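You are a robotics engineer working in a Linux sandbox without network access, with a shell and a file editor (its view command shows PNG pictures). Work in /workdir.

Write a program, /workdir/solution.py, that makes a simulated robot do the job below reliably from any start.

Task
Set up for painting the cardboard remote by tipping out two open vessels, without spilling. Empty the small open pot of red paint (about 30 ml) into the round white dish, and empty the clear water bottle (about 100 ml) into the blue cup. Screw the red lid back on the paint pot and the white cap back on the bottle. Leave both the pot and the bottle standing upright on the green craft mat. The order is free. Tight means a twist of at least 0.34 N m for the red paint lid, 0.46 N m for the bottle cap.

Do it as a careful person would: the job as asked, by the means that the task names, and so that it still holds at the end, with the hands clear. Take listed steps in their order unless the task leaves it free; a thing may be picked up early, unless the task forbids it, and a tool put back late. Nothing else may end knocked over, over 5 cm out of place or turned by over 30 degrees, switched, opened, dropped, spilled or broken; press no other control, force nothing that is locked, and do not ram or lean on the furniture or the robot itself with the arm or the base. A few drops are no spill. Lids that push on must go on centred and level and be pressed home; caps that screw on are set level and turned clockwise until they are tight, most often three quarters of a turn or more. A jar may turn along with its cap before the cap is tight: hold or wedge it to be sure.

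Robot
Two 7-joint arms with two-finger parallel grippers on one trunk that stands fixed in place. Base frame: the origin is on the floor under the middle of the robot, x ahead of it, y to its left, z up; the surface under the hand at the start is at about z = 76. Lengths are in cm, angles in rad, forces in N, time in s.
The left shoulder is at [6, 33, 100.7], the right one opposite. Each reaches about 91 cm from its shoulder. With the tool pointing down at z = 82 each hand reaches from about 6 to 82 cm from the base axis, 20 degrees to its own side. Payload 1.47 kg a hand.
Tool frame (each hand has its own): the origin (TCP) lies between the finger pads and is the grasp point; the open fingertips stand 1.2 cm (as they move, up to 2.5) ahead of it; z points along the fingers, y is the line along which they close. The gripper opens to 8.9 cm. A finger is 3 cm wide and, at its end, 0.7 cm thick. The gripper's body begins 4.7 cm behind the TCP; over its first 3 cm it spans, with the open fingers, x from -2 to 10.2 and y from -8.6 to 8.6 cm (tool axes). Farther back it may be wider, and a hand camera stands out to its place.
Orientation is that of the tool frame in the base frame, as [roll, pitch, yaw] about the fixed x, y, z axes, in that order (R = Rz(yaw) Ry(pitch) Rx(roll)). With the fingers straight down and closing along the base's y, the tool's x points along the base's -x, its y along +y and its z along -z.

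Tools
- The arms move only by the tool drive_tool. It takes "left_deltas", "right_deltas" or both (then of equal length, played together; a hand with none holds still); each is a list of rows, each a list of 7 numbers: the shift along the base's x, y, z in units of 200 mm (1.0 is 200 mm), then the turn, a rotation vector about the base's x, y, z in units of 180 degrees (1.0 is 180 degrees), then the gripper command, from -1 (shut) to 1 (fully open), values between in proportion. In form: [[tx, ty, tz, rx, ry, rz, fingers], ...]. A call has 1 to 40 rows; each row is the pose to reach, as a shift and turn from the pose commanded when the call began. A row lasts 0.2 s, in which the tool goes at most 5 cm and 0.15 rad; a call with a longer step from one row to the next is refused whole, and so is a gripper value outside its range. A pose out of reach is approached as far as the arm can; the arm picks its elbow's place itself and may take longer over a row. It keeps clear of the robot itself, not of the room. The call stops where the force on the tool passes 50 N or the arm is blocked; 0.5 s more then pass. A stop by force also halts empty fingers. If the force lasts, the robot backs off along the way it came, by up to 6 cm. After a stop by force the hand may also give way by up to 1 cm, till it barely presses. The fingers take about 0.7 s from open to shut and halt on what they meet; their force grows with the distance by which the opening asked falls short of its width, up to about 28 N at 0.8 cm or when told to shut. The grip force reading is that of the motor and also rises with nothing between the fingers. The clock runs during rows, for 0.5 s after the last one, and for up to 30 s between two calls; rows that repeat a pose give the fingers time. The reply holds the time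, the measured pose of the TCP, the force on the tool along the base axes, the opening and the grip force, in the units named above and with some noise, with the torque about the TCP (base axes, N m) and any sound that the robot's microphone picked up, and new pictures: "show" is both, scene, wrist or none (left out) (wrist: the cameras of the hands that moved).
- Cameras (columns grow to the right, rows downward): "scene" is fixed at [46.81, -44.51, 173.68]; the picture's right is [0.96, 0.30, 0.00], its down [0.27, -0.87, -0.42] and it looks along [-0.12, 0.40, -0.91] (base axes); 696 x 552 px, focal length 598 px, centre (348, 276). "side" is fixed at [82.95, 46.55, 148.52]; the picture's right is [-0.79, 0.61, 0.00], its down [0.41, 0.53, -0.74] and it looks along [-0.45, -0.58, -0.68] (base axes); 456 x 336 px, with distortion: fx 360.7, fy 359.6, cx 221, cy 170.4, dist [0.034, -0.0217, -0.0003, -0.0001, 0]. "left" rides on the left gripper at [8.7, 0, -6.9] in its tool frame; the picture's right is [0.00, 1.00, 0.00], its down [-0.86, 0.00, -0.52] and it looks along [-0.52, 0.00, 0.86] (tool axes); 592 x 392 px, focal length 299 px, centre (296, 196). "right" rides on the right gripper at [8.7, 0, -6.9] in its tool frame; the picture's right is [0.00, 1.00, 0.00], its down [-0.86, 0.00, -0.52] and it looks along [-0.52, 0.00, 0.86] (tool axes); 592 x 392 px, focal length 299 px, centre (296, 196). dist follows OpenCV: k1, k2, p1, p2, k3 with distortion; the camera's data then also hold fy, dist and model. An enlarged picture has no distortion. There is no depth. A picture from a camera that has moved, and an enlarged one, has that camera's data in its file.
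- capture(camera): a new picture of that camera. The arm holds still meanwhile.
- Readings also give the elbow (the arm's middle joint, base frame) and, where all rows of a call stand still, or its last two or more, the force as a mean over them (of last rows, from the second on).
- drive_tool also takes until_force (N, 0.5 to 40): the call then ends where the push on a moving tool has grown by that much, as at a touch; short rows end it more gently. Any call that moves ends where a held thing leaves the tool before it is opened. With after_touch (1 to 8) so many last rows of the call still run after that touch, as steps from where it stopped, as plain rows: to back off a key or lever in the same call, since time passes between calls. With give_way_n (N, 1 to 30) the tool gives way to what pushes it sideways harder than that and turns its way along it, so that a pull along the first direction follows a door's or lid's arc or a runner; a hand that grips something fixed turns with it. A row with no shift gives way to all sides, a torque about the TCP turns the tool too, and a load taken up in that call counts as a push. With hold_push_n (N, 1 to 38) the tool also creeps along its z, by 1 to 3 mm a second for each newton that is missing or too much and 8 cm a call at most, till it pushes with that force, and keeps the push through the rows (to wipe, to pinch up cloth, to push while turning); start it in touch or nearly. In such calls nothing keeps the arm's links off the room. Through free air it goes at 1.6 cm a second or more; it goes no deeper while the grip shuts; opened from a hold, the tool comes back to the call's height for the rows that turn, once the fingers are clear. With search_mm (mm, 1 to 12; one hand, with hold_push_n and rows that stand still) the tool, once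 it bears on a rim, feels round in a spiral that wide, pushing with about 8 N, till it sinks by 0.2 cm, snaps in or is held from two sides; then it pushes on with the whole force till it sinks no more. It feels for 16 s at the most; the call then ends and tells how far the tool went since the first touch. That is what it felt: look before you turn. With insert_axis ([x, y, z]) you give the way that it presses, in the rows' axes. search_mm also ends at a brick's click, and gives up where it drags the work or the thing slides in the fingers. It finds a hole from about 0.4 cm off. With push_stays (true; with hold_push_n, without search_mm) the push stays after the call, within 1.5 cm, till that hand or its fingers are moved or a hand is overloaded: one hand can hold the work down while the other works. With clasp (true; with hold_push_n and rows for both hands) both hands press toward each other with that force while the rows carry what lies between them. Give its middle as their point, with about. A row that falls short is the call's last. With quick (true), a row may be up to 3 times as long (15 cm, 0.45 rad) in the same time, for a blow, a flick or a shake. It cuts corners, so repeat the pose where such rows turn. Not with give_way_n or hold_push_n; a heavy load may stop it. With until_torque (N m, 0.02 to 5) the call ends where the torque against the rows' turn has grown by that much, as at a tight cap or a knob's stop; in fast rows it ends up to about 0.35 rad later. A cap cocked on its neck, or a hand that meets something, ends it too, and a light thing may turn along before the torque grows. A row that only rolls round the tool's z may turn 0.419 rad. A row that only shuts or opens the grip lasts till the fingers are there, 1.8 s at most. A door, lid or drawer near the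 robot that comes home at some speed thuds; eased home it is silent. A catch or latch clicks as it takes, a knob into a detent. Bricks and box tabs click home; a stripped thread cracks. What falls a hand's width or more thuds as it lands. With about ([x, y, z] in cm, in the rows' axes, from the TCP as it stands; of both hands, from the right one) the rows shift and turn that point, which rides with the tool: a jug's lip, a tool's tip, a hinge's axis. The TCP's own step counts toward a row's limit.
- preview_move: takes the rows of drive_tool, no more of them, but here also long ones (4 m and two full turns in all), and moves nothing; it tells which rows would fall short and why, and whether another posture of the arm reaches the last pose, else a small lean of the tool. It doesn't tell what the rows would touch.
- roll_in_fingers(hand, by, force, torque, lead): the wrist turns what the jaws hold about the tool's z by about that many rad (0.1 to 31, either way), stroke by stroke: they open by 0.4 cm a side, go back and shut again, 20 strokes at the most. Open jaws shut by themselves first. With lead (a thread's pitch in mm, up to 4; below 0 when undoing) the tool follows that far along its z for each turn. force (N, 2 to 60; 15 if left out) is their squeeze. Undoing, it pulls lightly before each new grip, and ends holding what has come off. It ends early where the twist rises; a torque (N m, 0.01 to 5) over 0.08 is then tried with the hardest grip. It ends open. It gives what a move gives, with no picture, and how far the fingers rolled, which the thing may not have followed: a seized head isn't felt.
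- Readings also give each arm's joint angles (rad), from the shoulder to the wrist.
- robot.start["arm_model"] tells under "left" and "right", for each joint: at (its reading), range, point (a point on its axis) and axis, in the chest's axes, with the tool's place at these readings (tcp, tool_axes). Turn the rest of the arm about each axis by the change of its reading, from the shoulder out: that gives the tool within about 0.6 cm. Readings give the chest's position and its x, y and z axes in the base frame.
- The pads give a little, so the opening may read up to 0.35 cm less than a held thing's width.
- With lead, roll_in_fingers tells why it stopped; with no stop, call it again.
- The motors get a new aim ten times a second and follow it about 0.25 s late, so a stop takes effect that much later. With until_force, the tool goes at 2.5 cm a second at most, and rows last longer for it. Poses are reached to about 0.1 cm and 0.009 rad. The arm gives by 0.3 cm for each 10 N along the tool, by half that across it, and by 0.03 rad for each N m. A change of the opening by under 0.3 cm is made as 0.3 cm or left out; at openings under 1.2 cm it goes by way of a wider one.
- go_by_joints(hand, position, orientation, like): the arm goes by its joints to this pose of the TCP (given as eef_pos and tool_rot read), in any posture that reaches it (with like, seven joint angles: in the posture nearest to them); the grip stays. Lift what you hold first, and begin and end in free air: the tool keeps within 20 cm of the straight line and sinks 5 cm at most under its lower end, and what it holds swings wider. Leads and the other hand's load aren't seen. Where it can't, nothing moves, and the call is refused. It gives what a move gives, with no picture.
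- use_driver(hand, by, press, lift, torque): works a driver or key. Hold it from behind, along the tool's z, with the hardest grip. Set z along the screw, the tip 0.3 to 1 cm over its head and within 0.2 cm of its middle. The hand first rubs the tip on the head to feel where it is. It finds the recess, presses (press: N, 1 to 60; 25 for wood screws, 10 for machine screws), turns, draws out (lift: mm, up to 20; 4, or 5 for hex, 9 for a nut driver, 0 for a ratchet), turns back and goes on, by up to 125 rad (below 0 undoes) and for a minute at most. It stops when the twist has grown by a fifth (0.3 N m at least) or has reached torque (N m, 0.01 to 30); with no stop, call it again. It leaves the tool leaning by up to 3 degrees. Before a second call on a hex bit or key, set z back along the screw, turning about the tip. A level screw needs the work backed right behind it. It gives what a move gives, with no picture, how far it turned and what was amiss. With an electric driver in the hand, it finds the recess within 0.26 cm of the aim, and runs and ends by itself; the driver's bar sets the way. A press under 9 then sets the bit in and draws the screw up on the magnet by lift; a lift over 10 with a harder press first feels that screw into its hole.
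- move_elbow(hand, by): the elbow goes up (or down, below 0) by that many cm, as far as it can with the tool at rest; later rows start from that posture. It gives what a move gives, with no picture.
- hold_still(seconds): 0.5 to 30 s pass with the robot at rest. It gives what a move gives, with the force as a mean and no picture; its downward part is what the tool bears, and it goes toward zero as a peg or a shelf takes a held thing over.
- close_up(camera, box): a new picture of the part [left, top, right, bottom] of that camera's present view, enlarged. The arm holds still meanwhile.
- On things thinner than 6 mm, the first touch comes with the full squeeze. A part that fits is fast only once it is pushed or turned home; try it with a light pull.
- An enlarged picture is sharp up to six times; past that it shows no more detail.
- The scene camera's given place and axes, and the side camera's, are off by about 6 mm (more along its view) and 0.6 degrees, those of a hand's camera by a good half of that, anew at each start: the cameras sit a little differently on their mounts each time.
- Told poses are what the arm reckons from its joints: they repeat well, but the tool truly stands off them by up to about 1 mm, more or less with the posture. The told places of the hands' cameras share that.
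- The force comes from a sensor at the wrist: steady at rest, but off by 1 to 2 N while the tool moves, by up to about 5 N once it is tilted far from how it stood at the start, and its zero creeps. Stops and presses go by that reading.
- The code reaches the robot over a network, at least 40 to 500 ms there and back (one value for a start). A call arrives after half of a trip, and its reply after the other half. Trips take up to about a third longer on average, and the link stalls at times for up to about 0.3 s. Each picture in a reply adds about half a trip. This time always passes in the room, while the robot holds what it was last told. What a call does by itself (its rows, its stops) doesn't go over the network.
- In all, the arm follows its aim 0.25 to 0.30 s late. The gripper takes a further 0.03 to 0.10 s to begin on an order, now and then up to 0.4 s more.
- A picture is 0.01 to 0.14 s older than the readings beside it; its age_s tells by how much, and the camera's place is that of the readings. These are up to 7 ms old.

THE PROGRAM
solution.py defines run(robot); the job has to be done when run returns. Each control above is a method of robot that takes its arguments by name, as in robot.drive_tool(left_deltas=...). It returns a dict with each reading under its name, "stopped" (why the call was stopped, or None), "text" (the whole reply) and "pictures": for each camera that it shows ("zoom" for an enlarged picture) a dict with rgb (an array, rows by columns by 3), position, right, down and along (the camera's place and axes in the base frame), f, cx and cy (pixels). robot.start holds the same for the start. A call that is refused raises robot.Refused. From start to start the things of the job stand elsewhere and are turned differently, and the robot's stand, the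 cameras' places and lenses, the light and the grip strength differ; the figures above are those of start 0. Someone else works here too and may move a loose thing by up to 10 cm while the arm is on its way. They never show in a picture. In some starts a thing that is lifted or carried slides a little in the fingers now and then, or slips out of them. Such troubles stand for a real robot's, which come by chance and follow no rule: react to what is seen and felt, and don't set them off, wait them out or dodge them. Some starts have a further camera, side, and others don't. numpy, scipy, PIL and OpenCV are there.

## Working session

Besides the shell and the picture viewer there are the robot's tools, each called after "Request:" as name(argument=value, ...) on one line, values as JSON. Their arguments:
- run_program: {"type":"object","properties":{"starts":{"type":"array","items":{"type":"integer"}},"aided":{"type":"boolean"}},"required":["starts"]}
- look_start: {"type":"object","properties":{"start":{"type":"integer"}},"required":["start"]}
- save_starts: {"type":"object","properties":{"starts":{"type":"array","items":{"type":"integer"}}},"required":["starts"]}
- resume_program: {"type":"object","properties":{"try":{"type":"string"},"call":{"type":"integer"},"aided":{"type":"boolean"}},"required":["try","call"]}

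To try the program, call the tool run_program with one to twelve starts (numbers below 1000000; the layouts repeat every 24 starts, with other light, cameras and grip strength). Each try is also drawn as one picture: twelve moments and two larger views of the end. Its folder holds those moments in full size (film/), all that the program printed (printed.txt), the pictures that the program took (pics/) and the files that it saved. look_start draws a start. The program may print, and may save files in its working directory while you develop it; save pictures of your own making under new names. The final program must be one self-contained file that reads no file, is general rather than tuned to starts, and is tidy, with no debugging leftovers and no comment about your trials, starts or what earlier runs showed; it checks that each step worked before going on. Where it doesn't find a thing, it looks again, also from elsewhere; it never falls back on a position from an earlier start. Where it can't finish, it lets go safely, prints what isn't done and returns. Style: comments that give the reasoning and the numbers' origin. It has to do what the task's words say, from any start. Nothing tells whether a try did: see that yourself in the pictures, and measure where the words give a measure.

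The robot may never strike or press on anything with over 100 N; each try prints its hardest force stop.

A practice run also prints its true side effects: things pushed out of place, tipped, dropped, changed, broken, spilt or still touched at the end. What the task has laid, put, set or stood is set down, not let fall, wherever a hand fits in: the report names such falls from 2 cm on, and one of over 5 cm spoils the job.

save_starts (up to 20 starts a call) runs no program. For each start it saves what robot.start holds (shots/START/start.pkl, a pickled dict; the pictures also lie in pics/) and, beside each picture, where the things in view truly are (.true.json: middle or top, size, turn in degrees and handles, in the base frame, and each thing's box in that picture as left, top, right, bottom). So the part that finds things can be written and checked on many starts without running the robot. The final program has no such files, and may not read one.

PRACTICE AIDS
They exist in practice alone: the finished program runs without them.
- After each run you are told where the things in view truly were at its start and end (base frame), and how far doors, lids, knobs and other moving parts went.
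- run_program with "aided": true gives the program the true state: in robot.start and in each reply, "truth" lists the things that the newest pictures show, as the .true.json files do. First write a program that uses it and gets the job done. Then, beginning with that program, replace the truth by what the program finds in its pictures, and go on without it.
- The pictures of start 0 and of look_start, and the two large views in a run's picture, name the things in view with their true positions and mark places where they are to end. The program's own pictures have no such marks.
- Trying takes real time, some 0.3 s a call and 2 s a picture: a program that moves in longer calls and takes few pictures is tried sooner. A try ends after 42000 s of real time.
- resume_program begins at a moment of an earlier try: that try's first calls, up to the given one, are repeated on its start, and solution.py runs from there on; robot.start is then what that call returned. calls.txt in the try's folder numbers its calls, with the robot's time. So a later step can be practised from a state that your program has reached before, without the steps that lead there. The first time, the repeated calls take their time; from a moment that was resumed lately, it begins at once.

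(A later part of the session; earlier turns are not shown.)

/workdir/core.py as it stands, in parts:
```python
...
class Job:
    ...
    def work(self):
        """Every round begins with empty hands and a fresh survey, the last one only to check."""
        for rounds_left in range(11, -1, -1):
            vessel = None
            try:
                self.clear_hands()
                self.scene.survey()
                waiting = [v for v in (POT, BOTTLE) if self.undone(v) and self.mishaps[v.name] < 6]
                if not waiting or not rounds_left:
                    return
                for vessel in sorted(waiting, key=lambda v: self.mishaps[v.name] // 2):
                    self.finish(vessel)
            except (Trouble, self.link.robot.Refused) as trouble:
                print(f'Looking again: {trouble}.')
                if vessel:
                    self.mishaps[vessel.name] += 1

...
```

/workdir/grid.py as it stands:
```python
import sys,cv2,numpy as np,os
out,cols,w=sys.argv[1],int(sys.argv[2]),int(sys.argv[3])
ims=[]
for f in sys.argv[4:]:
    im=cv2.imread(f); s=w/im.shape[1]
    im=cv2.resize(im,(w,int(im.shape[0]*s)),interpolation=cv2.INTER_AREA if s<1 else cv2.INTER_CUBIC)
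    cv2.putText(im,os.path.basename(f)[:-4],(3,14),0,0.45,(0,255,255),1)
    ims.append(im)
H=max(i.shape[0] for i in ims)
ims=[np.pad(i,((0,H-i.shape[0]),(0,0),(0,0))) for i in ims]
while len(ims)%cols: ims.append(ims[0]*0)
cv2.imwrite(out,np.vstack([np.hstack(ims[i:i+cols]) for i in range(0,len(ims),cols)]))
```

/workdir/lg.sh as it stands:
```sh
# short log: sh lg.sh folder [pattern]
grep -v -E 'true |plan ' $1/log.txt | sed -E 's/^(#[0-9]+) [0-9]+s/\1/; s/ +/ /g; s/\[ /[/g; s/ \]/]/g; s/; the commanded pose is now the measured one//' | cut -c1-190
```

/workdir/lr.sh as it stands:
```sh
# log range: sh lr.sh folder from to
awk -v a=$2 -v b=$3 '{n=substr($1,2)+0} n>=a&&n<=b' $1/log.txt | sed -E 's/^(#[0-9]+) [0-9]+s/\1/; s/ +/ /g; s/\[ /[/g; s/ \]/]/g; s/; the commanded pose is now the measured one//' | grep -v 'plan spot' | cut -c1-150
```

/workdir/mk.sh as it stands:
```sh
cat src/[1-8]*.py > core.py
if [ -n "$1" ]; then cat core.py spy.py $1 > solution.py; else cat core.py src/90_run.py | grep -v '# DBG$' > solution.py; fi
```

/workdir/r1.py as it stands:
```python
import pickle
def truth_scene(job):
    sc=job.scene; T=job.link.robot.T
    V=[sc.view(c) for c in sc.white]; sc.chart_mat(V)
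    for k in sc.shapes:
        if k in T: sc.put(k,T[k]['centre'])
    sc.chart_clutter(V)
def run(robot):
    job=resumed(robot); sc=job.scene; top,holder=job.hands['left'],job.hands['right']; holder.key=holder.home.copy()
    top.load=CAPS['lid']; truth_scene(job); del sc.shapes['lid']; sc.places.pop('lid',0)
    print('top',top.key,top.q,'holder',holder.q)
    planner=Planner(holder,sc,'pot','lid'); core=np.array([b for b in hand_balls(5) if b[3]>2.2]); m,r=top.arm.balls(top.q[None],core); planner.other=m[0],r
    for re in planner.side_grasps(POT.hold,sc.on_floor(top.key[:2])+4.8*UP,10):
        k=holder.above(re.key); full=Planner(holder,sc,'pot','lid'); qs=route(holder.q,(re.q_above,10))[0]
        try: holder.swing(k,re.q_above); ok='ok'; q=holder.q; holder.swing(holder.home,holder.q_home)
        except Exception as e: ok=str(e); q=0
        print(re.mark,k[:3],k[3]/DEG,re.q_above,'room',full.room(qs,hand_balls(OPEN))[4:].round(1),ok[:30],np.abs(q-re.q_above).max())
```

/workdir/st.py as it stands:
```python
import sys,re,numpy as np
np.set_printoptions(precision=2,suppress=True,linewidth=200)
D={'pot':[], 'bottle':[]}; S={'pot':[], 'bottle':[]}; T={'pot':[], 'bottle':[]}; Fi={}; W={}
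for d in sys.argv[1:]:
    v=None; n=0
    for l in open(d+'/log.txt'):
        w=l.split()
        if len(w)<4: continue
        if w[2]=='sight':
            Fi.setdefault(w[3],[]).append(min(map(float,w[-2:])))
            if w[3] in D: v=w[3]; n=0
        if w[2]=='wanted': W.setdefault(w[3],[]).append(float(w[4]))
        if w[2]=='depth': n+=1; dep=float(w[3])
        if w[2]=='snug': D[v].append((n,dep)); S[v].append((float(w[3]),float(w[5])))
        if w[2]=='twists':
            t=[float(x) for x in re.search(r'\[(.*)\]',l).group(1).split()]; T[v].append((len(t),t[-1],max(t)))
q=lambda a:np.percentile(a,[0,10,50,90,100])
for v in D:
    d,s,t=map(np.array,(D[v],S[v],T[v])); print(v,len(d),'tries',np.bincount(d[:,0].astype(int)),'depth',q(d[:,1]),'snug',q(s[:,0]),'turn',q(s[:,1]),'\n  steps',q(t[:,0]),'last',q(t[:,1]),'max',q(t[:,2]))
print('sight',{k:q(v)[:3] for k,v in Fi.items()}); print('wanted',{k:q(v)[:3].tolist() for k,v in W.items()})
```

Request:
run_program(starts=[56,57,58,59,60,61,62,63,64,65,66,67], aided=true)

```text
start 56: the program ran to its end; ended at 587 s after 332 calls; force stops 0; side effects: none; picture: runs/029_start56/film.png
truly, at the start (base frame, cm): red paint pot middle [47.7, 16.3, 78.7], turned -152.0 degrees; mixing dish middle [38.0, -7.8, 77.5], turned -139.0 degrees; green craft mat top [63.3, -4.7, 76.3], turned -93.0 degrees; water bottle middle [27.6, -41.5, 84.4], turned 79.0 degrees; brush water cup middle [27.3, -24.1, 80.3], turned 109.0 degrees; card offcut middle [58.5, 16.9, 76.5], turned 37.0 degrees; card offcut middle [62.6, 16.4, 76.5], turned -23.0 degrees; scrap tray middle [61.9, 18.9, 77.5], turned -93.0 degrees; card offcut middle [57.6, 21.1, 76.5], turned -68.0 degrees; card offcut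 middle [60.7, 20.1, 76.5], turned -113.0 degrees; card offcut middle [65.7, 18.2, 76.5], turned 122.0 degrees; green craft mat middle [63.3, -4.7, 76.1], turned -94.0 degrees; card offcut middle [64.2, 21.2, 76.5], turned 7.0 degrees; red paint lid middle [31.5, 11.7, 76.6], turned -93.0 degrees; sanding block middle [76.4, 19.2, 77.5], turned -88.0 degrees; pencil middle [77.6, 0.6, 76.4], turned -91.0 degrees
truly, at the end (base frame, cm): red paint pot middle [57.2, 3.3, 79.0], turned 131.0 degrees; mixing dish middle [38.0, -7.8, 77.5], turned -139.0 degrees; green craft mat top [63.3, -4.7, 76.3], turned -93.0 degrees; water bottle middle [63.1, -15.4, 84.7], turned -28.0 degrees; brush water cup middle [27.3, -24.1, 80.3], turned 109.0 degrees; bottle cap middle [63.1, -15.4, 92.7], turned 111.0 degrees; card offcut middle [57.6, 21.1, 76.5], turned -68.0 degrees

start 57: the program ran to its end; ended at 535 s after 290 calls; force stops 0; side effects: none; picture: runs/029_start57/film.png
truly, at the start (base frame, cm): red paint pot middle [31.7, 31.8, 78.7], turned 70.0 degrees; mixing dish middle [48.5, 28.6, 77.5], turned 38.0 degrees; green craft mat top [68.3, 9.0, 76.3], turned -84.0 degrees; water bottle middle [36.4, -13.0, 84.4], turned 157.0 degrees; brush water cup middle [48.2, -1.9, 80.3], turned -25.0 degrees; red paint lid middle [34.3, 20.3, 76.6], turned -84.0 degrees; bottle cap middle [61.6, -16.9, 76.8], turned -84.0 degrees
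truly, at the end (base frame, cm): red paint pot middle [60.6, 14.5, 79.0], turned 23.0 degrees; mixing dish middle [48.5, 28.6, 77.5], turned 38.0 degrees; green craft mat top [68.3, 9.0, 76.3], turned -84.0 degrees; water bottle middle [62.6, -1.4, 84.7], turned 38.0 degrees; brush water cup middle [48.2, -1.9, 80.3], turned -25.0 degrees; red paint lid middle [60.6, 14.5, 81.5], turned 89.0 degrees; card offcut middle [58.6, 33.6, 76.5], turned -59.0 degrees; card offcut middle [60.2, 29.6, 76.5], turned 46.0 degrees; bottle cap middle [62.6, -1.4, 92.7], turned 153.0 degrees

start 58: the program ran to its end; ended at 575 s after 322 calls; force stops 0; side effects: none; picture: runs/029_start58/film.png
truly, at the start (base frame, cm): red paint pot middle [47.3, 26.5, 78.7], turned 20.0 degrees; mixing dish middle [49.0, 4.3, 77.5], turned -90.0 degrees; green craft mat top [66.4, 0.7, 76.3], turned -95.0 degrees; water bottle middle [33.7, -16.6, 84.4], turned 145.0 degrees; brush water cup middle [38.1, 2.3, 80.3], turned 7.0 degrees; red paint lid middle [35.3, 18.5, 76.6], turned -95.0 degrees; bottle cap middle [54.8, -23.4, 76.8], turned -95.0 degrees
truly, at the end (base frame, cm): red paint pot middle [59.8, 10.2, 79.0], turned -39.0 degrees; mixing dish middle [49.0, 4.3, 77.5], turned -90.0 degrees; green craft mat top [66.4, 0.8, 76.3], turned -95.0 degrees; water bottle middle [58.9, -8.8, 84.7], turned 12.0 degrees; brush water cup middle [38.1, 2.3, 80.3], turned 7.0 degrees; bottle cap middle [58.9, -8.8, 92.7], turned 156.0 degrees

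start 59: the program ran to its end; ended at 584 s after 315 calls; force stops 0; side effects: none; picture: runs/029_start59/film.png
truly, at the start (base frame, cm): red paint pot middle [40.6, 19.4, 78.7], turned 0.0 degrees; mixing dish middle [43.3, 0.3, 77.5], turned 6.0 degrees; green craft mat top [61.6, -7.9, 76.3], turned -96.0 degrees; water bottle middle [39.5, -51.4, 84.4], turned 10.0 degrees; brush water cup middle [26.8, -11.7, 80.3], turned 20.0 degrees; card offcut middle [57.9, 14.0, 76.5], turned 34.0 degrees; red paint lid middle [30.7, 10.3, 76.6], turned -96.0 degrees; card offcut middle [62.0, 13.3, 76.5], turned -26.0 degrees; card offcut middle [57.2, 18.2, 76.5], turned -71.0 degrees; green craft mat middle [61.6, -7.9, 76.1], turned -97.0 degrees; scrap tray middle [61.4, 15.8, 77.5], turned -96.0 degrees; card offcut middle [60.3, 17.1, 76.5], turned -116.0 degrees; remote shell middle [56.0, -52.1, 77.7], turned -74.0 degrees; cover panel middle [53.5, -52.3, 76.1], turned -75.0 degrees; open glue tube middle [47.7, -57.2, 76.3], turned 153.0 degrees; card offcut middle [65.1, 14.9, 76.5], turned 119.0 degrees
truly, at the end (base frame, cm): red paint pot middle [58.1, -0.6, 79.0], turned -40.0 degrees; mixing dish middle [43.3, 0.3, 77.5], turned 6.0 degrees; green craft mat top [61.6, -7.8, 76.3], turned -96.0 degrees; water bottle middle [53.4, -16.7, 84.7], turned -14.0 degrees; brush water cup middle [26.8, -11.7, 80.3], turned 20.0 degrees; bottle cap middle [53.4, -16.7, 92.7], turned 134.0 degrees
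truly, parts that move: glue timer dial turns from 0 (shut) to 355 (open) degrees: 0 at the start, 0 to 0 on the way, 0 at the end

start 60: the program ran to its end; ended at 1011 s after 481 calls; force stops 0; side effects: none; picture: runs/029_start60/film.png
truly, at the start (base frame, cm): red paint pot middle [42.4, 28.6, 78.7], turned 91.0 degrees; mixing dish middle [32.4, 31.5, 77.5], turned 86.0 degrees; green craft mat top [62.4, 8.2, 76.3], turned -87.0 degrees; water bottle middle [37.0, -15.4, 84.4], turned -75.0 degrees; brush water cup middle [33.2, -3.6, 80.3], turned -62.0 degrees; red paint lid middle [29.0, 21.2, 76.6], turned -87.0 degrees; bottle cap middle [54.4, -17.3, 76.8], turned -87.0 degrees; card offcut middle [55.3, 29.2, 76.5], turned 43.0 degrees; card offcut middle [53.9, 33.2, 76.5], turned -62.0 degrees; card offcut middle [59.4, 29.2, 76.5], turned -17.0 degrees; scrap tray middle [58.5, 31.5, 77.5], turned -87.0 degrees; card offcut middle [57.2, 32.6, 76.5], turned -107.0 degrees; green craft mat middle [62.4, 8.2, 76.1], turned -88.0 degrees
truly, at the end (base frame, cm): red paint pot middle [55.4, 15.3, 79.0], turned 46.0 degrees; mixing dish middle [32.4, 31.5, 77.5], turned 86.0 degrees; green craft mat top [62.4, 8.2, 76.3], turned -87.0 degrees; water bottle middle [57.0, -2.5, 84.7], turned 176.0 degrees; brush water cup middle [33.2, -3.6, 80.3], turned -62.0 degrees; bottle cap middle [57.0, -2.5, 92.7], turned 134.0 degrees; red paint lid middle [55.4, 15.3, 81.5], turned 128.0 degrees; card offcut middle [54.1, 31.4, 76.5], turned -54.0 degrees; card offcut middle [55.9, 27.6, 76.5], turned 51.0 degrees; card offcut middle [57.4, 31.2, 76.5], turned -99.0 degrees; scrap tray middle [58.8, 30.2, 77.5],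 turned -79.0 degrees; open glue tube middle [56.4, -42.7, 76.3], turned 162.0 degrees; card offcut middle [60.0, 28.0, 76.5], turned -9.0 degrees; card offcut middle [60.5, 33.0, 76.5], turned 21.0 degrees

start 61: the program ran to its end; ended at 736 s after 369 calls; force stops 0; side effects: none; picture: runs/029_start61/film.png
truly, at the start (base frame, cm): red paint pot middle [26.4, 29.3, 78.7], turned 115.0 degrees; mixing dish middle [37.5, 18.6, 77.5], turned 97.0 degrees; green craft mat top [58.7, 2.5, 76.3], turned 91.0 degrees; water bottle middle [36.3, 0.6, 84.4], turned -107.0 degrees; brush water cup middle [26.4, -4.3, 80.3], turned -88.0 degrees; bottle cap middle [55.0, -20.0, 76.8], turned -83.0 degrees; green craft mat middle [58.7, 2.5, 76.1], turned 90.0 degrees; red paint lid middle [27.4, 16.9, 76.6], turned -83.0 degrees
truly, at the end (base frame, cm): red paint pot middle [51.1, 13.4, 79.0], turned 75.0 degrees; mixing dish middle [37.5, 18.6, 77.5], turned 97.0 degrees; green craft mat top [58.7, 2.5, 76.3], turned 91.0 degrees; water bottle middle [52.1, -4.5, 84.7], turned -175.0 degrees; brush water cup middle [26.4, -4.3, 80.3], turned -88.0 degrees; bottle cap middle [52.1, -4.5, 92.7], turned 142.0 degrees; red paint lid middle [51.1, 13.4, 81.5], turned -174.0 degrees; card offcut middle [51.5, 30.4, 76.5], turned -58.0 degrees; card offcut middle [53.1, 26.5, 76.5], turned 47.0 degrees; card offcut middle [54.8, 30.0, 76.5], turned -103.0 degrees; scrap tray middle [56.1, 29.0, 77.5], turned -83.0 degrees; card offcut middle [57.2, 26.7, 76.5], turned -13.0 degrees; card offcut middle [58.0, 31.6, 76.5], turned 17.0 degrees

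start 62: the program ran to its end; ended at 501 s after 275 calls; force stops 0; side effects: none; picture: runs/029_start62/film.png
truly, at the start (base frame, cm): red paint pot middle [46.0, 17.0, 78.7], turned -48.0 degrees; mixing dish middle [31.0, 4.1, 77.5], turned -17.0 degrees; green craft mat top [62.8, -5.3, 76.3], turned -97.0 degrees; water bottle middle [34.1, -37.3, 84.4], turned 36.0 degrees; brush water cup middle [28.5, -10.0, 80.3], turned 82.0 degrees; bottle cap middle [50.3, -29.0, 76.8], turned -97.0 degrees; red paint lid middle [32.3, 13.5, 76.6], turned -97.0 degrees; remote shell middle [56.2, -49.4, 77.7], turned -75.0 degrees; cover panel middle [53.6, -49.5, 76.1], turned -76.0 degrees; open glue tube middle [47.8, -54.3, 76.3], turned 152.0 degrees; card offcut middle [59.6, 16.7, 76.5], turned 33.0 degrees; card offcut middle [59.0, 20.9, 76.5], turned -72.0 degrees; scrap tray middle [63.1, 18.3, 77.5], turned -97.0 degrees; card offcut middle [63.6, 15.9, 76.5], turned -27.0 degrees; card offcut middle [62.1, 19.7, 76.5], turned -117.0 degrees
truly, at the end (base frame, cm): red paint pot middle [56.8, 3.1, 79.0], turned -95.0 degrees; mixing dish middle [31.0, 4.1, 77.5], turned -17.0 degrees; green craft mat top [62.8, -5.3, 76.3], turned -97.0 degrees; water bottle middle [56.1, -14.6, 84.7], turned -22.0 degrees; brush water cup middle [28.5, -10.0, 80.3], turned 82.0 degrees; bottle cap middle [56.1, -14.6, 92.7], turned 150.0 degrees

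start 63: the program ran to its end; ended at 654 s after 337 calls; force stops 0; side effects: none; picture: runs/029_start63/film.png
truly, at the start (base frame, cm): red paint pot middle [29.8, 29.9, 78.7], turned -126.0 degrees; mixing dish middle [39.3, 3.0, 77.5], turned 98.0 degrees; green craft mat top [60.1, 0.9, 76.3], turned -74.0 degrees; water bottle middle [44.4, -35.2, 84.4], turned -180.0 degrees; brush water cup middle [40.7, -10.1, 80.3], turned -98.0 degrees; red paint lid middle [28.4, 17.0, 76.6], turned -83.0 degrees; bottle cap middle [56.1, -19.9, 76.8], turned -83.0 degrees; card offcut middle [54.2, 26.6, 76.5], turned 47.0 degrees; card offcut middle [52.6, 30.5, 76.5], turned -58.0 degrees
truly, at the end (base frame, cm): red paint pot middle [51.9, 10.9, 79.0], turned 156.0 degrees; mixing dish middle [39.3, 3.0, 77.5], turned 98.0 degrees; green craft mat top [60.1, 0.9, 76.3], turned -74.0 degrees; water bottle middle [65.5, -7.8, 84.7], turned 108.0 degrees; brush water cup middle [40.7, -10.1, 80.3], turned -98.0 degrees; card offcut middle [52.6, 30.5, 76.5], turned -58.0 degrees; bottle cap middle [65.5, -7.8, 92.7], turned -179.0 degrees; red paint lid middle [51.9, 10.9, 81.5], turned 55.0 degrees; card offcut middle [54.2, 26.6, 76.5], turned 47.0 degrees; card offcut middle [55.9, 30.1, 76.5], turned -103.0 degrees; scrap tray middle [57.2, 29.1, 77.5], turned -83.0 degrees; card offcut middle [58.3, 26.8, 76.5], turned -13.0 degrees; card offcut middle [59.1, 31.7, 76.5], turned 17.0 degrees; card offcut middle [61.0, 29.0, 76.5], turned 132.0 degrees

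start 64: the program ran to its end; ended at 739 s after 418 calls; force stops 0; side effects: none; picture: runs/029_start64/film.png
truly, at the start (base frame, cm): red paint pot middle [38.3, 21.7, 78.7], turned -110.0 degrees; mixing dish middle [42.0, -3.9, 77.5], turned -175.0 degrees; green craft mat top [65.6, -7.9, 76.3], turned -96.0 degrees; water bottle middle [45.6, -29.3, 84.4], turned 165.0 degrees; brush water cup middle [38.6, -17.1, 80.3], turned -146.0 degrees; red paint lid middle [34.7, 10.2, 76.6], turned -96.0 degrees; bottle cap middle [53.8, -31.9, 76.8], turned -96.0 degrees
truly, at the end (base frame, cm): red paint pot middle [60.1, 0.0, 79.0], turned -155.0 degrees; mixing dish middle [42.0, -3.9, 77.5], turned -175.0 degrees; green craft mat top [65.6, -7.9, 76.3], turned -96.0 degrees; water bottle middle [58.7, -16.7, 84.7], turned 63.0 degrees; brush water cup middle [38.6, -17.1, 80.3], turned -146.0 degrees; bottle cap middle [58.7, -16.7, 92.7], turned 144.0 degrees

start 65: the program ran to its end; ended at 569 s after 310 calls; force stops 0; side effects: none; picture: runs/029_start65/film.png
truly, at the start (base frame, cm): red paint pot middle [52.5, 27.9, 78.7], turned 136.0 degrees; mixing dish middle [49.0, 14.3, 77.5], turned 177.0 degrees; green craft mat top [69.9, 3.7, 76.3], turned -92.0 degrees; water bottle middle [38.8, -5.1, 84.4], turned 95.0 degrees; brush water cup middle [50.8, -5.2, 80.3], turned 117.0 degrees; red paint lid middle [37.8, 19.5, 76.6], turned -92.0 degrees; bottle cap middle [59.8, -21.1, 76.8], turned -92.0 degrees
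truly, at the end (base frame, cm): red paint pot middle [63.4, 9.2, 79.0], turned 60.0 degrees; mixing dish middle [49.0, 14.3, 77.5], turned 177.0 degrees; green craft mat top [69.9, 3.7, 76.3], turned -92.0 degrees; water bottle middle [63.2, -5.9, 84.7], turned 17.0 degrees; brush water cup middle [50.8, -5.2, 80.3], turned 117.0 degrees; bottle cap middle [63.2, -5.9, 92.7], turned 159.0 degrees

start 66: the program ran to its end; ended at 571 s after 308 calls; force stops 0; side effects: none; picture: runs/029_start66/film.png
truly, at the start (base frame, cm): red paint pot middle [46.7, 28.0, 78.7], turned 126.0 degrees; mixing dish middle [48.6, -11.3, 77.5], turned 7.0 degrees; green craft mat top [65.4, -1.8, 76.3], turned -92.0 degrees; water bottle middle [44.2, -35.7, 84.4], turned 49.0 degrees; brush water cup middle [36.3, -16.1, 80.3], turned 79.0 degrees; bottle cap middle [55.1, -26.4, 76.8], turned -92.0 degrees; red paint lid middle [33.4, 14.3, 76.6], turned -92.0 degrees; open glue tube middle [54.8, -51.9, 76.3], turned 157.0 degrees; cover panel middle [60.2, -46.6, 76.1], turned -71.0 degrees; remote shell middle [62.8, -46.2, 77.7], turned -70.0 degrees
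truly, at the end (base frame, cm): red paint pot middle [59.3, 6.7, 79.0], turned 78.0 degrees; mixing dish middle [48.6, -11.3, 77.5], turned 7.0 degrees; green craft mat top [65.4, -1.8, 76.3], turned -92.0 degrees; water bottle middle [59.3, -7.4, 84.7], turned -20.0 degrees; brush water cup middle [36.3, -16.1, 80.3], turned 79.0 degrees; bottle cap middle [59.3, -7.4, 92.7], turned 128.0 degrees; card offcut middle [59.3, 23.9, 76.5], turned -67.0 degrees
truly, parts that move: glue timer dial turns from 0 (shut) to 355 (open) degrees: 0 at the start, 0 to 0 on the way, 0 at the end

start 67: the program ran to its end; ended at 668 s after 331 calls; force stops 0; side effects: none; picture: runs/029_start67/film.png
truly, at the start (base frame, cm): red paint pot middle [32.2, 27.7, 78.7], turned 178.0 degrees; mixing dish middle [45.5, 28.8, 77.5], turned -63.0 degrees; green craft mat top [58.6, 0.5, 76.3], turned 102.0 degrees; water bottle middle [39.4, -22.7, 84.4], turned 172.0 degrees; brush water cup middle [35.1, -8.8, 80.3], turned 54.0 degrees; red paint lid middle [30.9, 19.3, 76.6], turned -88.0 degrees; card offcut middle [57.4, 26.5, 76.5], turned 42.0 degrees; card offcut middle [56.2, 30.6, 76.5], turned -63.0 degrees; card offcut middle [59.4, 29.9, 76.5], turned -108.0 degrees; scrap tray middle [60.7, 28.7, 77.5], turned -88.0 degrees; card offcut middle [61.5, 26.4, 76.5], turned -18.0 degrees; card offcut middle [62.8, 31.2, 76.5], turned 12.0 degrees; card offcut middle [64.5, 28.4, 76.5], turned 127.0 degrees; green craft mat middle [58.6, 0.5, 76.1], turned 101.0 degrees
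truly, at the end (base frame, cm): red paint pot middle [50.4, 10.4, 79.0], turned 86.0 degrees; mixing dish middle [45.5, 28.8, 77.5], turned -63.0 degrees; green craft mat top [58.6, 0.5, 76.3], turned 102.0 degrees; water bottle middle [52.4, -1.5, 84.7], turned 85.0 degrees; brush water cup middle [35.1, -8.8, 80.3], turned 54.0 degrees; bottle cap middle [52.4, -1.5, 92.7], turned 137.0 degrees; red paint lid middle [50.4, 10.4, 81.5], turned 43.0 degrees; card offcut middle [56.2, 30.6, 76.5], turned -63.0 degrees; card offcut middle [57.4, 26.5, 76.5], turned 42.0 degrees; card offcut middle [59.4, 29.9, 76.5], turned -108.0 degrees; scrap tray middle [60.7, 28.7, 77.5], turned -88.0 degrees
```

```bash
cd /workdir; cp -r src tmp/src_v29; for s in $(seq 56 67); do echo == $s; sh lg.sh runs/029_start$s | grep -v -E 'in hand|depth|twists|wanted|sight|snug|lighter|red |survey|mode|undone \[\]|SLID' | sed 's/Looking again: //' | cut -c1-140 | head -n 12; done; python st.py runs/029* | head -n 4
```

```text
== 56
#107 INJ 39 regrip.
#260 INJ 100 tighten.
== 57
#79 INJ 27 take_from_above.
#155 INJ 63 tighten.
== 58
#110 INJ 41 tighten.
#254 INJ 97 regrip.
== 59
#119 INJ 47 tighten.
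#173 INJ 72 tighten.
== 60
#52 INJ 18 pour.
#88 the right hand shut to 0.0 cm, not on the pot.
#183 the cap has slid in the right hand.
#239 the cap has slid in the right hand.
#326 INJ 108 take_from_above.
== 61
#214 INJ 78 pour.
#283 The bottle was tipped twice, but it is not certain that it is empty.
== 62
#78 INJ 26 take_from_above.
#255 INJ 101 tighten.
== 63
#63 INJ 20 deliver.
#269 INJ 100 regrip.
== 64
#62 INJ 19 deliver.
#152 the right hand did not reach its goal.
#268 INJ 97 tighten.
#344 the right hand did not reach its goal.
== 65
#114 INJ 44 tighten.
#115 STOP stopped in row 9 (right hand): the arm was blocked (hand on the other arm)
#115 the right hand was stopped in row 9 (right hand): the arm was blocked (hand on the other arm).
#169 INJ 70 tighten.
== 66
#62 INJ 19 deliver.
#164 INJ 61 tighten.
== 67
#115 INJ 43 tighten.
#156 INJ 60 regrip.
pot 12 tries [ 0 11  1] depth [0.47 0.5  0.54 0.58 0.6 ] snug [0.74 0.8  0.82 0.83 0.85] turn [319.26 320.   320.   320.   320.  ] 
  steps [4.  4.  5.  7.1 8. ] last [0.48 0.48 0.52 0.54 0.55] max [0.48 0.48 0.52 0.54 0.55]
bottle 12 tries [ 0 12] depth [0.92 0.94 0.95 1.11 1.18] snug [1.19 1.19 1.22 1.4  1.44] turn [319.26 320.   320.   320.   320.  ] 
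  steps [2.  3.3 4.  5.  6. ] last [0.52 0.57 0.68 0.7  0.71] max [0.52 0.57 0.68 0.7  0.71]
```

```bash
cd /workdir && sh lr.sh runs/029_start60 52 130 | cut -c1-120 | head -n 24; echo; sh lr.sh runs/029_start64 148 154| cut -c1-120; sed -n '150,154p;342,346p' runs/029_start64/calls.txt | tr '\n' ';'; echo; sh lr.sh runs/029_start65 110 117| cut -c1-100; sed -n '110,117p' runs/029_start65/calls.txt | tr '\n' ';'; echo; grep lighter runs/029_start61/log.txt; grep twists runs/029*/log.txt | sed -E 's/.*start([0-9]+).*twists/\1/' | awk 'NF>11 || NF<9' | cut -c1-90
```

```text
#52 Looking again: INJ 18 pour.
#59 true pot right [0.01 -0.01 0.18] -> world [42.4 28.6 78.7] tilt 0 yaw 97.00
#62 plan delivered at z 82.27 to [42.36 28.56 78.78 2.09 0.65 0.]
#76 survey lid 0.2 bottle 0.0 cap 0.1 cup 0.2 pot 0.2 dish 0.3 mat area 661 real 1443
#76 plan pour 0.34 heads -130.00 -115.00
#76 plan pour 0.96 heads 120.00 130.00
#81 wanted pot 0.69 3.30 0.75
#86 wanted pot 0.89 3.30 0.89
#87 true pot world [42.4 28.6 78.7] -> world [47.7 34.3 78.7] tilt 0 yaw 131.00
#88 Looking again: the right hand shut to 0.0 cm, not on the pot.
#106 survey bottle 0.0 cap 0.1 lid 0.2 cup 0.2 dish 0.3 pot 0.1 mat area 661 real 1594
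#106 plan pour 0.94 heads 140.00 160.00
#111 wanted bottle 1.11 3.30 1.11
#116 wanted bottle 0.85 3.30 0.85
#118 true bottle world [37. -15.4 84.4] -> right [0.42 0.03 0.54] tilt 0 yaw -75.00
#119 in hand bottle [0.39 0. 0.51] 0.64
#123 plan pour 0.98 heads 140.00 160.00
#125 in hand bottle [-0.01 0. -0.08] 0.61 0.61
#129 wanted cup 1.23 2.37 1.23

#148 snug 0.81 turned 320.00
#149 true lid left [0.03 -0.01 1.89] -> world [60.2 0.2 81.5] tilt 0 yaw 63.00
#151 true lid world [60.2 0.2 81.5] -> left [0.2 -0.02 1.87] tilt 0 yaw 63.00
#152 true pot world [60.2 0. 79.] -> world [60.2 0.2 83.8] tilt 0 yaw -153.00
#152 Looking again: the right hand did not reach its goal.
#153 true pot world [60.2 0.2 83.8] -> world [60.2 0.2 82.9] tilt 0 yaw -153.00
#154 true pot world [60.2 0.2 82.9] -> world [60.1 0.1 79.] tilt 0 yaw -153.00
150 259.9 s drive_tool;151 261.4 s drive_tool;152 262.8 s drive_tool;153 263.9 s drive_tool;154 268.9 s drive_tool;342 598.8 s drive_tool;343 600.3 s drive_tool;344 602.5 s drive_tool;345 604.0 s drive_tool;346 609.1 s drive_tool;
#110 true lid world [63.4 8.9 81.5] -> left [0.07 0.01 1.93] tilt 1 yaw 61.00
#111 true pot world [63.4 8.8 79.] -> world [63.4 9. 83.8] tilt 1 yaw 61.00
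#114 Looking again: INJ 44 tighten.
#115 true pot world [63.4 9. 83.8] -> world [64.3 8.6 86.8] tilt 3 yaw 62.00
#115 STOP stopped in row 9 (right hand): the arm was blocked (hand on the other arm)
#115 Looking again: the right hand was stopped in row 9 (right hand): the arm was blocked (hand on t
#116 true pot world [64.3 8.6 86.8] -> world [64.3 8.1 87.1] tilt 2 yaw 61.00
#117 true pot world [64.3 8.1 87.1] -> world [64. 8.4 86.] tilt 2 yaw 61.00
110 205.1 s drive_tool;111 206.5 s drive_tool;112 208.7 s go_by_joints;113 211.3 s drive_tool;114 213.3 s drive_tool;115 215.5 s drive_tool;116 217.3 s drive_tool;117 219.4 s go_by_joints;
#55 1376s lighter 0.27
#274 3031s lighter -0.13
#283 3119s lighter -0.07
56 [0.   0.6  0.68] z 94.44 turned 0.16
60 [0.   0.2  0.36 0.44 0.47 0.41 0.37 0.55] z 83.48 turned 0.47
61 [0.   0.27 0.5  0.64 0.63 0.7 ] z 94.52 turned 0.39
63 [0.   0.25 0.42 0.45 0.37 0.36 0.52] z 83.40 turned 0.42
64 [0.   0.68] z 94.45 turned 0.10
```

```bash
cd /workdir && ls runs/029_start60/pics | grep png | sed -n '28,46p' | tr '\n' ' '; ls runs/029_start61/pics | grep png | tail -n 8 | tr '\n' ' '; sed -n '77,90p' runs/029_start60/calls.txt | tr '\n' ';'; grep -E 'plan (pour|deliv)' runs/029_start60/log.txt | cut -c1-90 | tail -n 9
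```

```text
047_right.png 048_left.png 049_side.png 068_scene.png 069_right.png 070_left.png 071_side.png 082_left.png 084_left.png 088_right.png 090_right.png 092_scene.png 093_right.png 094_left.png 095_side.png 098_scene.png 099_right.png 100_left.png 101_side.png 392_left.png 394_left.png 397_right.png 399_right.png 401_scene.png 402_right.png 403_left.png 404_side.png 77 184.4 s go_by_joints;78 184.8 s capture;79 185.2 s capture;80 185.6 s capture;81 186.1 s capture;82 189.9 s drive_tool;83 190.2 s capture;84 190.6 s capture;85 191.1 s capture;86 191.5 s capture;87 195.1 s drive_tool;88 196.9 s drive_tool;89 198.5 s drive_tool;90 200.5 s drive_tool;#106 1595s plan pour 0.94 heads 140.00 160.00
#123 1664s plan pour 0.98 heads 140.00 160.00
#152 2084s plan delivered at z 86.78 to [57.   -2.96 84.38  1.92  0.14  0.  ]
#194 2327s plan delivered at z 97.86 to [45.86 11.97 78.36  3.33  1.57  0.  ]
#250 2669s plan delivered at z 100.24 to [46.29 12.35 80.74  3.4   1.57  0.  ]
#264 2736s plan pour 0.46 heads -50.00 -100.00
#264 2737s plan pour 0.24 heads 50.00 130.00
#281 2814s plan pour 0.41 heads -50.00 -100.00
#315 3261s plan delivered at z 89.78 to [55.05 15.38 79.08 -0.87  0.65  0.  ]
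```

```bash
cd /workdir && P=runs/029_start60/pics; ls $P | grep png | sed -n '47,58p' | tr '\n' ' '; python grid.py tmp/g.png 3 500 $(ls $P/*.png | sed -n '47,48p;52p') runs/029_start61/pics/000_scene.png runs/029_start61/pics/401_scene.png runs/029_start61/pics/397_right.png; sh lr.sh runs/029_start60 180 258 | grep -E 'true cap|in hand|sight cap|deliv' | cut -c1-130
```

```text
103_scene.png 104_right.png 105_left.png 106_side.png 115_left.png 118_left.png 121_right.png 123_right.png 126_scene.png 127_right.png 128_left.png 129_side.png #180 true cap right [-0.11 0.02 1.8] -> right [-0.11 -0.01 1.45] tilt 0 yaw 139.00
#183 in hand cap [-0.08 0.08 -0.24] 0.52 0.30
#191 true cap right [-0.11 -0.01 1.45] -> world [45.9 12.1 76.8] tilt 0 yaw 139.00
#194 plan delivered at z 97.86 to [45.86 11.97 78.36 3.33 1.57 0.]
#217 sight cap [45.81 12.22 76.] [45.88 12.25 76.] [45.89 12.01 76.] 0.99 1.01 0.68 0.73
#220 true cap world [45.9 12.1 76.8] -> right [0. 0.01 1.83] tilt 0 yaw 139.00
#221 true cap right [0. 0.01 1.83] -> world [45.9 12.1 76.8] tilt 0 yaw 139.00
#223 true cap world [45.9 12.1 76.8] -> right [-0.1 0.03 1.78] tilt 0 yaw 139.00
#224 in hand cap [-1.36 0.08 -0.8] 0.34
#239 in hand cap [0.48 0. 2.16] 0.42 0.20
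#247 true cap right [-0.1 0.03 1.78] -> world [46.4 12.4 76.8] tilt 0 yaw -26.00
#250 plan delivered at z 100.24 to [46.29 12.35 80.74 3.4 1.57 0.]
```

View /workdir/tmp/g.png

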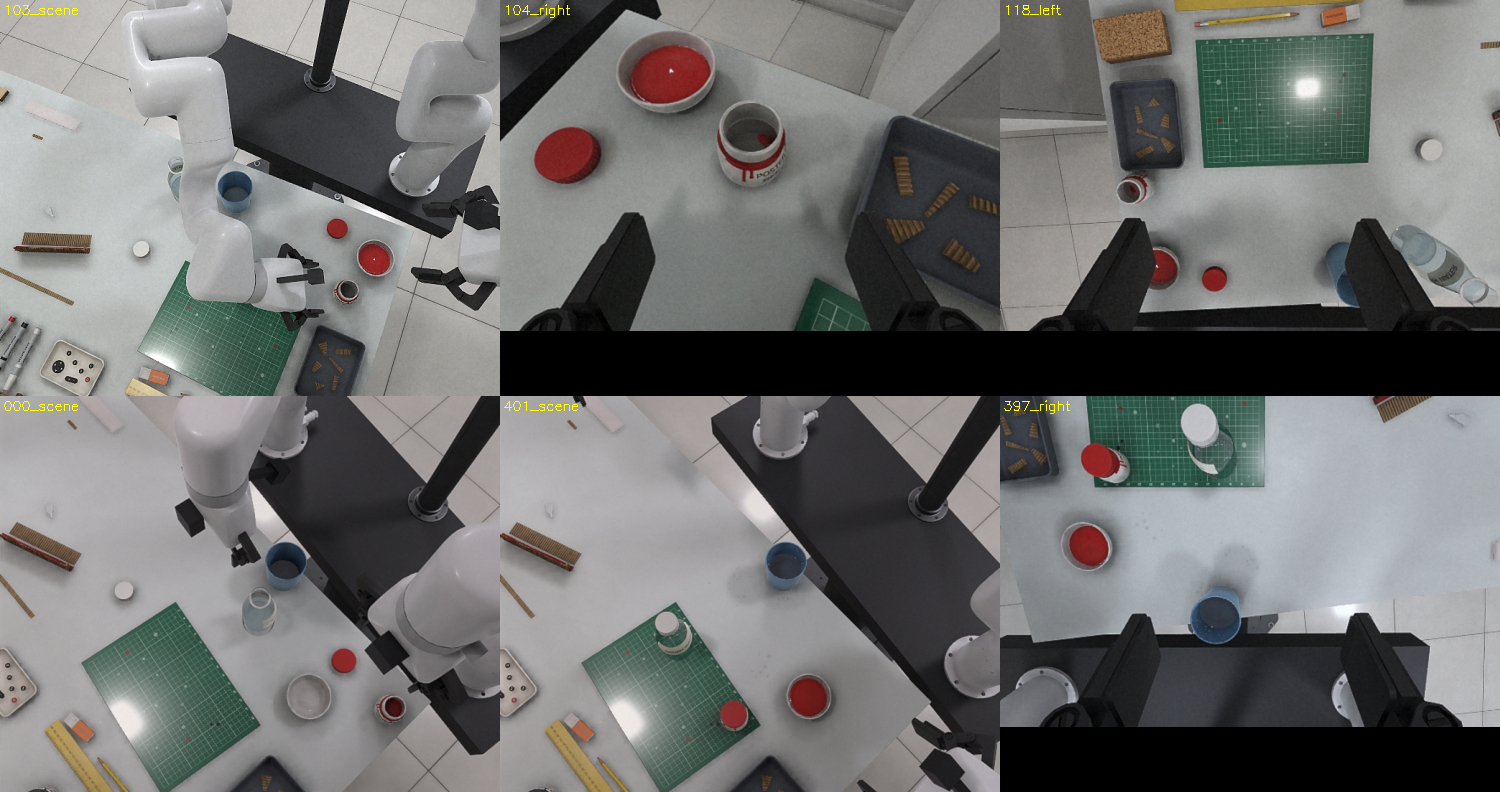

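```bash
cd /workdir && cat res.py r1.py > tmp/r.py; sed -i "s/'room',full.room(qs,hand_balls(OPEN))\[4:\].round(1),ok\[:30\],np.abs(q-re.q_above).max()/full.room(qs,hand_balls(OPEN)).round(0),ok[:8]/" tmp/r.py; sh mk.sh tmp/r.py; sh lr.sh runs/029_start64 338 346 | cut -c1-100
```

```text
#338 true lid left [0.01 0.05 1.92] -> world [60. 0.1 81.5] tilt 0 yaw 62.00
#340 true lid world [60. 0.1 81.5] -> left [0.14 -0.04 1.9] tilt 0 yaw 62.00
#341 true lid left [0.14 -0.04 1.9] -> world [60.1 0.1 81.5] tilt 0 yaw 62.00
#343 true lid world [60.1 0.1 81.5] -> left [0.03 -0.05 1.9] tilt 0 yaw 62.00
#344 true pot world [60.1 0.1 79.] -> world [60.1 0.1 90.] tilt 0 yaw -153.00
#344 Looking again: the right hand did not reach its goal.
#345 true pot world [60.1 0.1 90.] -> world [60.1 0. 83.] tilt 1 yaw -153.00
#346 true pot world [60.1 0. 83.] -> world [60.1 0.1 79.] tilt 0 yaw -153.00
```

Request:
resume_program(try="029_start64", call=152, aided=true)

```text
start 64: the program ran to its end; ended at 318 s after 22 calls; force stops 0; side effects: red paint/cap is still touched; picture: runs/030_start64/film.png
truly, at the start (base frame, cm): red paint pot middle [38.3, 21.7, 78.7], turned -110.0 degrees; mixing dish middle [42.0, -3.9, 77.5], turned -175.0 degrees; green craft mat top [65.6, -7.9, 76.3], turned -96.0 degrees; water bottle middle [45.6, -29.3, 84.4], turned 165.0 degrees; brush water cup middle [38.6, -17.1, 80.3], turned -146.0 degrees; red paint lid middle [34.7, 10.2, 76.6], turned -96.0 degrees; bottle cap middle [53.8, -31.9, 76.8], turned -96.0 degrees
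truly, at the end (base frame, cm): red paint pot middle [60.2, 0.2, 83.8], turned -153.0 degrees; mixing dish middle [42.0, -3.9, 77.5], turned -175.0 degrees; green craft mat top [65.6, -7.9, 76.3], turned -96.0 degrees; water bottle middle [45.6, -29.3, 84.4], turned 165.0 degrees; brush water cup middle [38.6, -17.1, 80.3], turned -146.0 degrees; red paint lid middle [60.2, 0.2, 86.3], turned 62.0 degrees; green craft mat middle [65.6, -7.9, 76.1], turned -97.0 degrees; card offcut middle [61.9, 14.0, 76.5], turned 34.0 degrees; card offcut middle [66.0, 13.3, 76.5], turned -26.0 degrees; scrap tray middle [65.4, 15.8, 77.5], turned -96.0 degrees; card offcut middle [69.1, 14.9, 76.5], turned 119.0 degrees; card offcut middle [64.3, 17.1, 76.5], turned -116.0 degrees; card offcut middle [61.2, 18.2, 76.5], turned -71.0 degrees; card offcut middle [67.8, 17.9, 76.5], turned 4.0 degrees; pencil middle [80.2, -3.3, 76.4], turned -94.0 degrees; sanding block middle [79.9, 15.4, 77.5], turned -91.0 degrees
```

```bash
cd /workdir && sh lr.sh runs/030_start64 0 99
```

```text
#6 top [60.03 0.14 88.18 0.17 1.57 0.] [0.26 0.67 0.4 1.39 -0.27 1.13 0.87] holder [-0.45 -0.39 -0.11 2.12 0.86 1.78 -1.92]
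#6 0.30 [44.43 2.89 112.] -10.00 [-0.63 -1.38 1.32 2.33 0.07 0.34 1.19] [17. 17. 17. 17. 17. 16. 11. 7. 4. 3.] the righ
#6 0.27 [45.15 5.56 112.] -20.00 [-0.73 -1.2 1.41 2.06 -0.3 0.68 1.52] [17. 18. 18. 19. 19. 16. 11. 7. 3. 3.] the righ
#8 0.17 [65.45 -14.74 112.] 110.00 [0.19 1. -0.79 0.87 2.01 2.29 -1.79] [18. 19. 20. 21. 21. 22. 23. 21. 17. 12.] ok
#8 0.30 [44.43 2.89 112.] -10.00 [-0.59 -1.2 1.3 2.32 -0.38 0.37 1.53] [18. 18. 18. 18. 19. 16. 12. 7. 4. 3.] the righ
#8 0.10 [45.15 5.56 112.] -20.00 [-0.7 -0.99 1.47 2.03 -0.62 0.77 1.73] [18. 18. 19. 20. 20. 16. 11. 6. 3. 3.] the righ
#10 0.29 [44.43 2.89 112.] -10.00 [0.76 -0.07 0.42 2.21 -1.59 1.32 2.14] [15. 11. 10. 10. 8. 9. 12. 9. 4. 4.] ok
#12 0.09 [65.45 -14.74 112.] 110.00 [0.1 0.95 -0.53 0.86 1.78 2.19 -1.82] [18. 19. 20. 21. 22. 20. 18. 15. 13. 12.] ok
#14 -0.19 [46.31 -7.78 112.] 30.00 [-0.37 -0.46 0.78 2.82 -0.25 -0.9 0.46] [17. 16. 15. 14. 15. 14. 13. 12. 9. 9.] ok
#16 0.29 [44.43 2.89 112.] -10.00 [0.9 -0.07 0.28 2.21 -1.6 1.33 2.14] [15. 11. 9. 9. 8. 8. 12. 9. 4. 5.] ok
#18 0.27 [45.15 5.56 112.] -20.00 [1.06 0.16 0.19 1.95 -1.51 1.56 2.11] [15. 11. 10. 10. 9. 9. 8. 4. 2. 3.] ok
```

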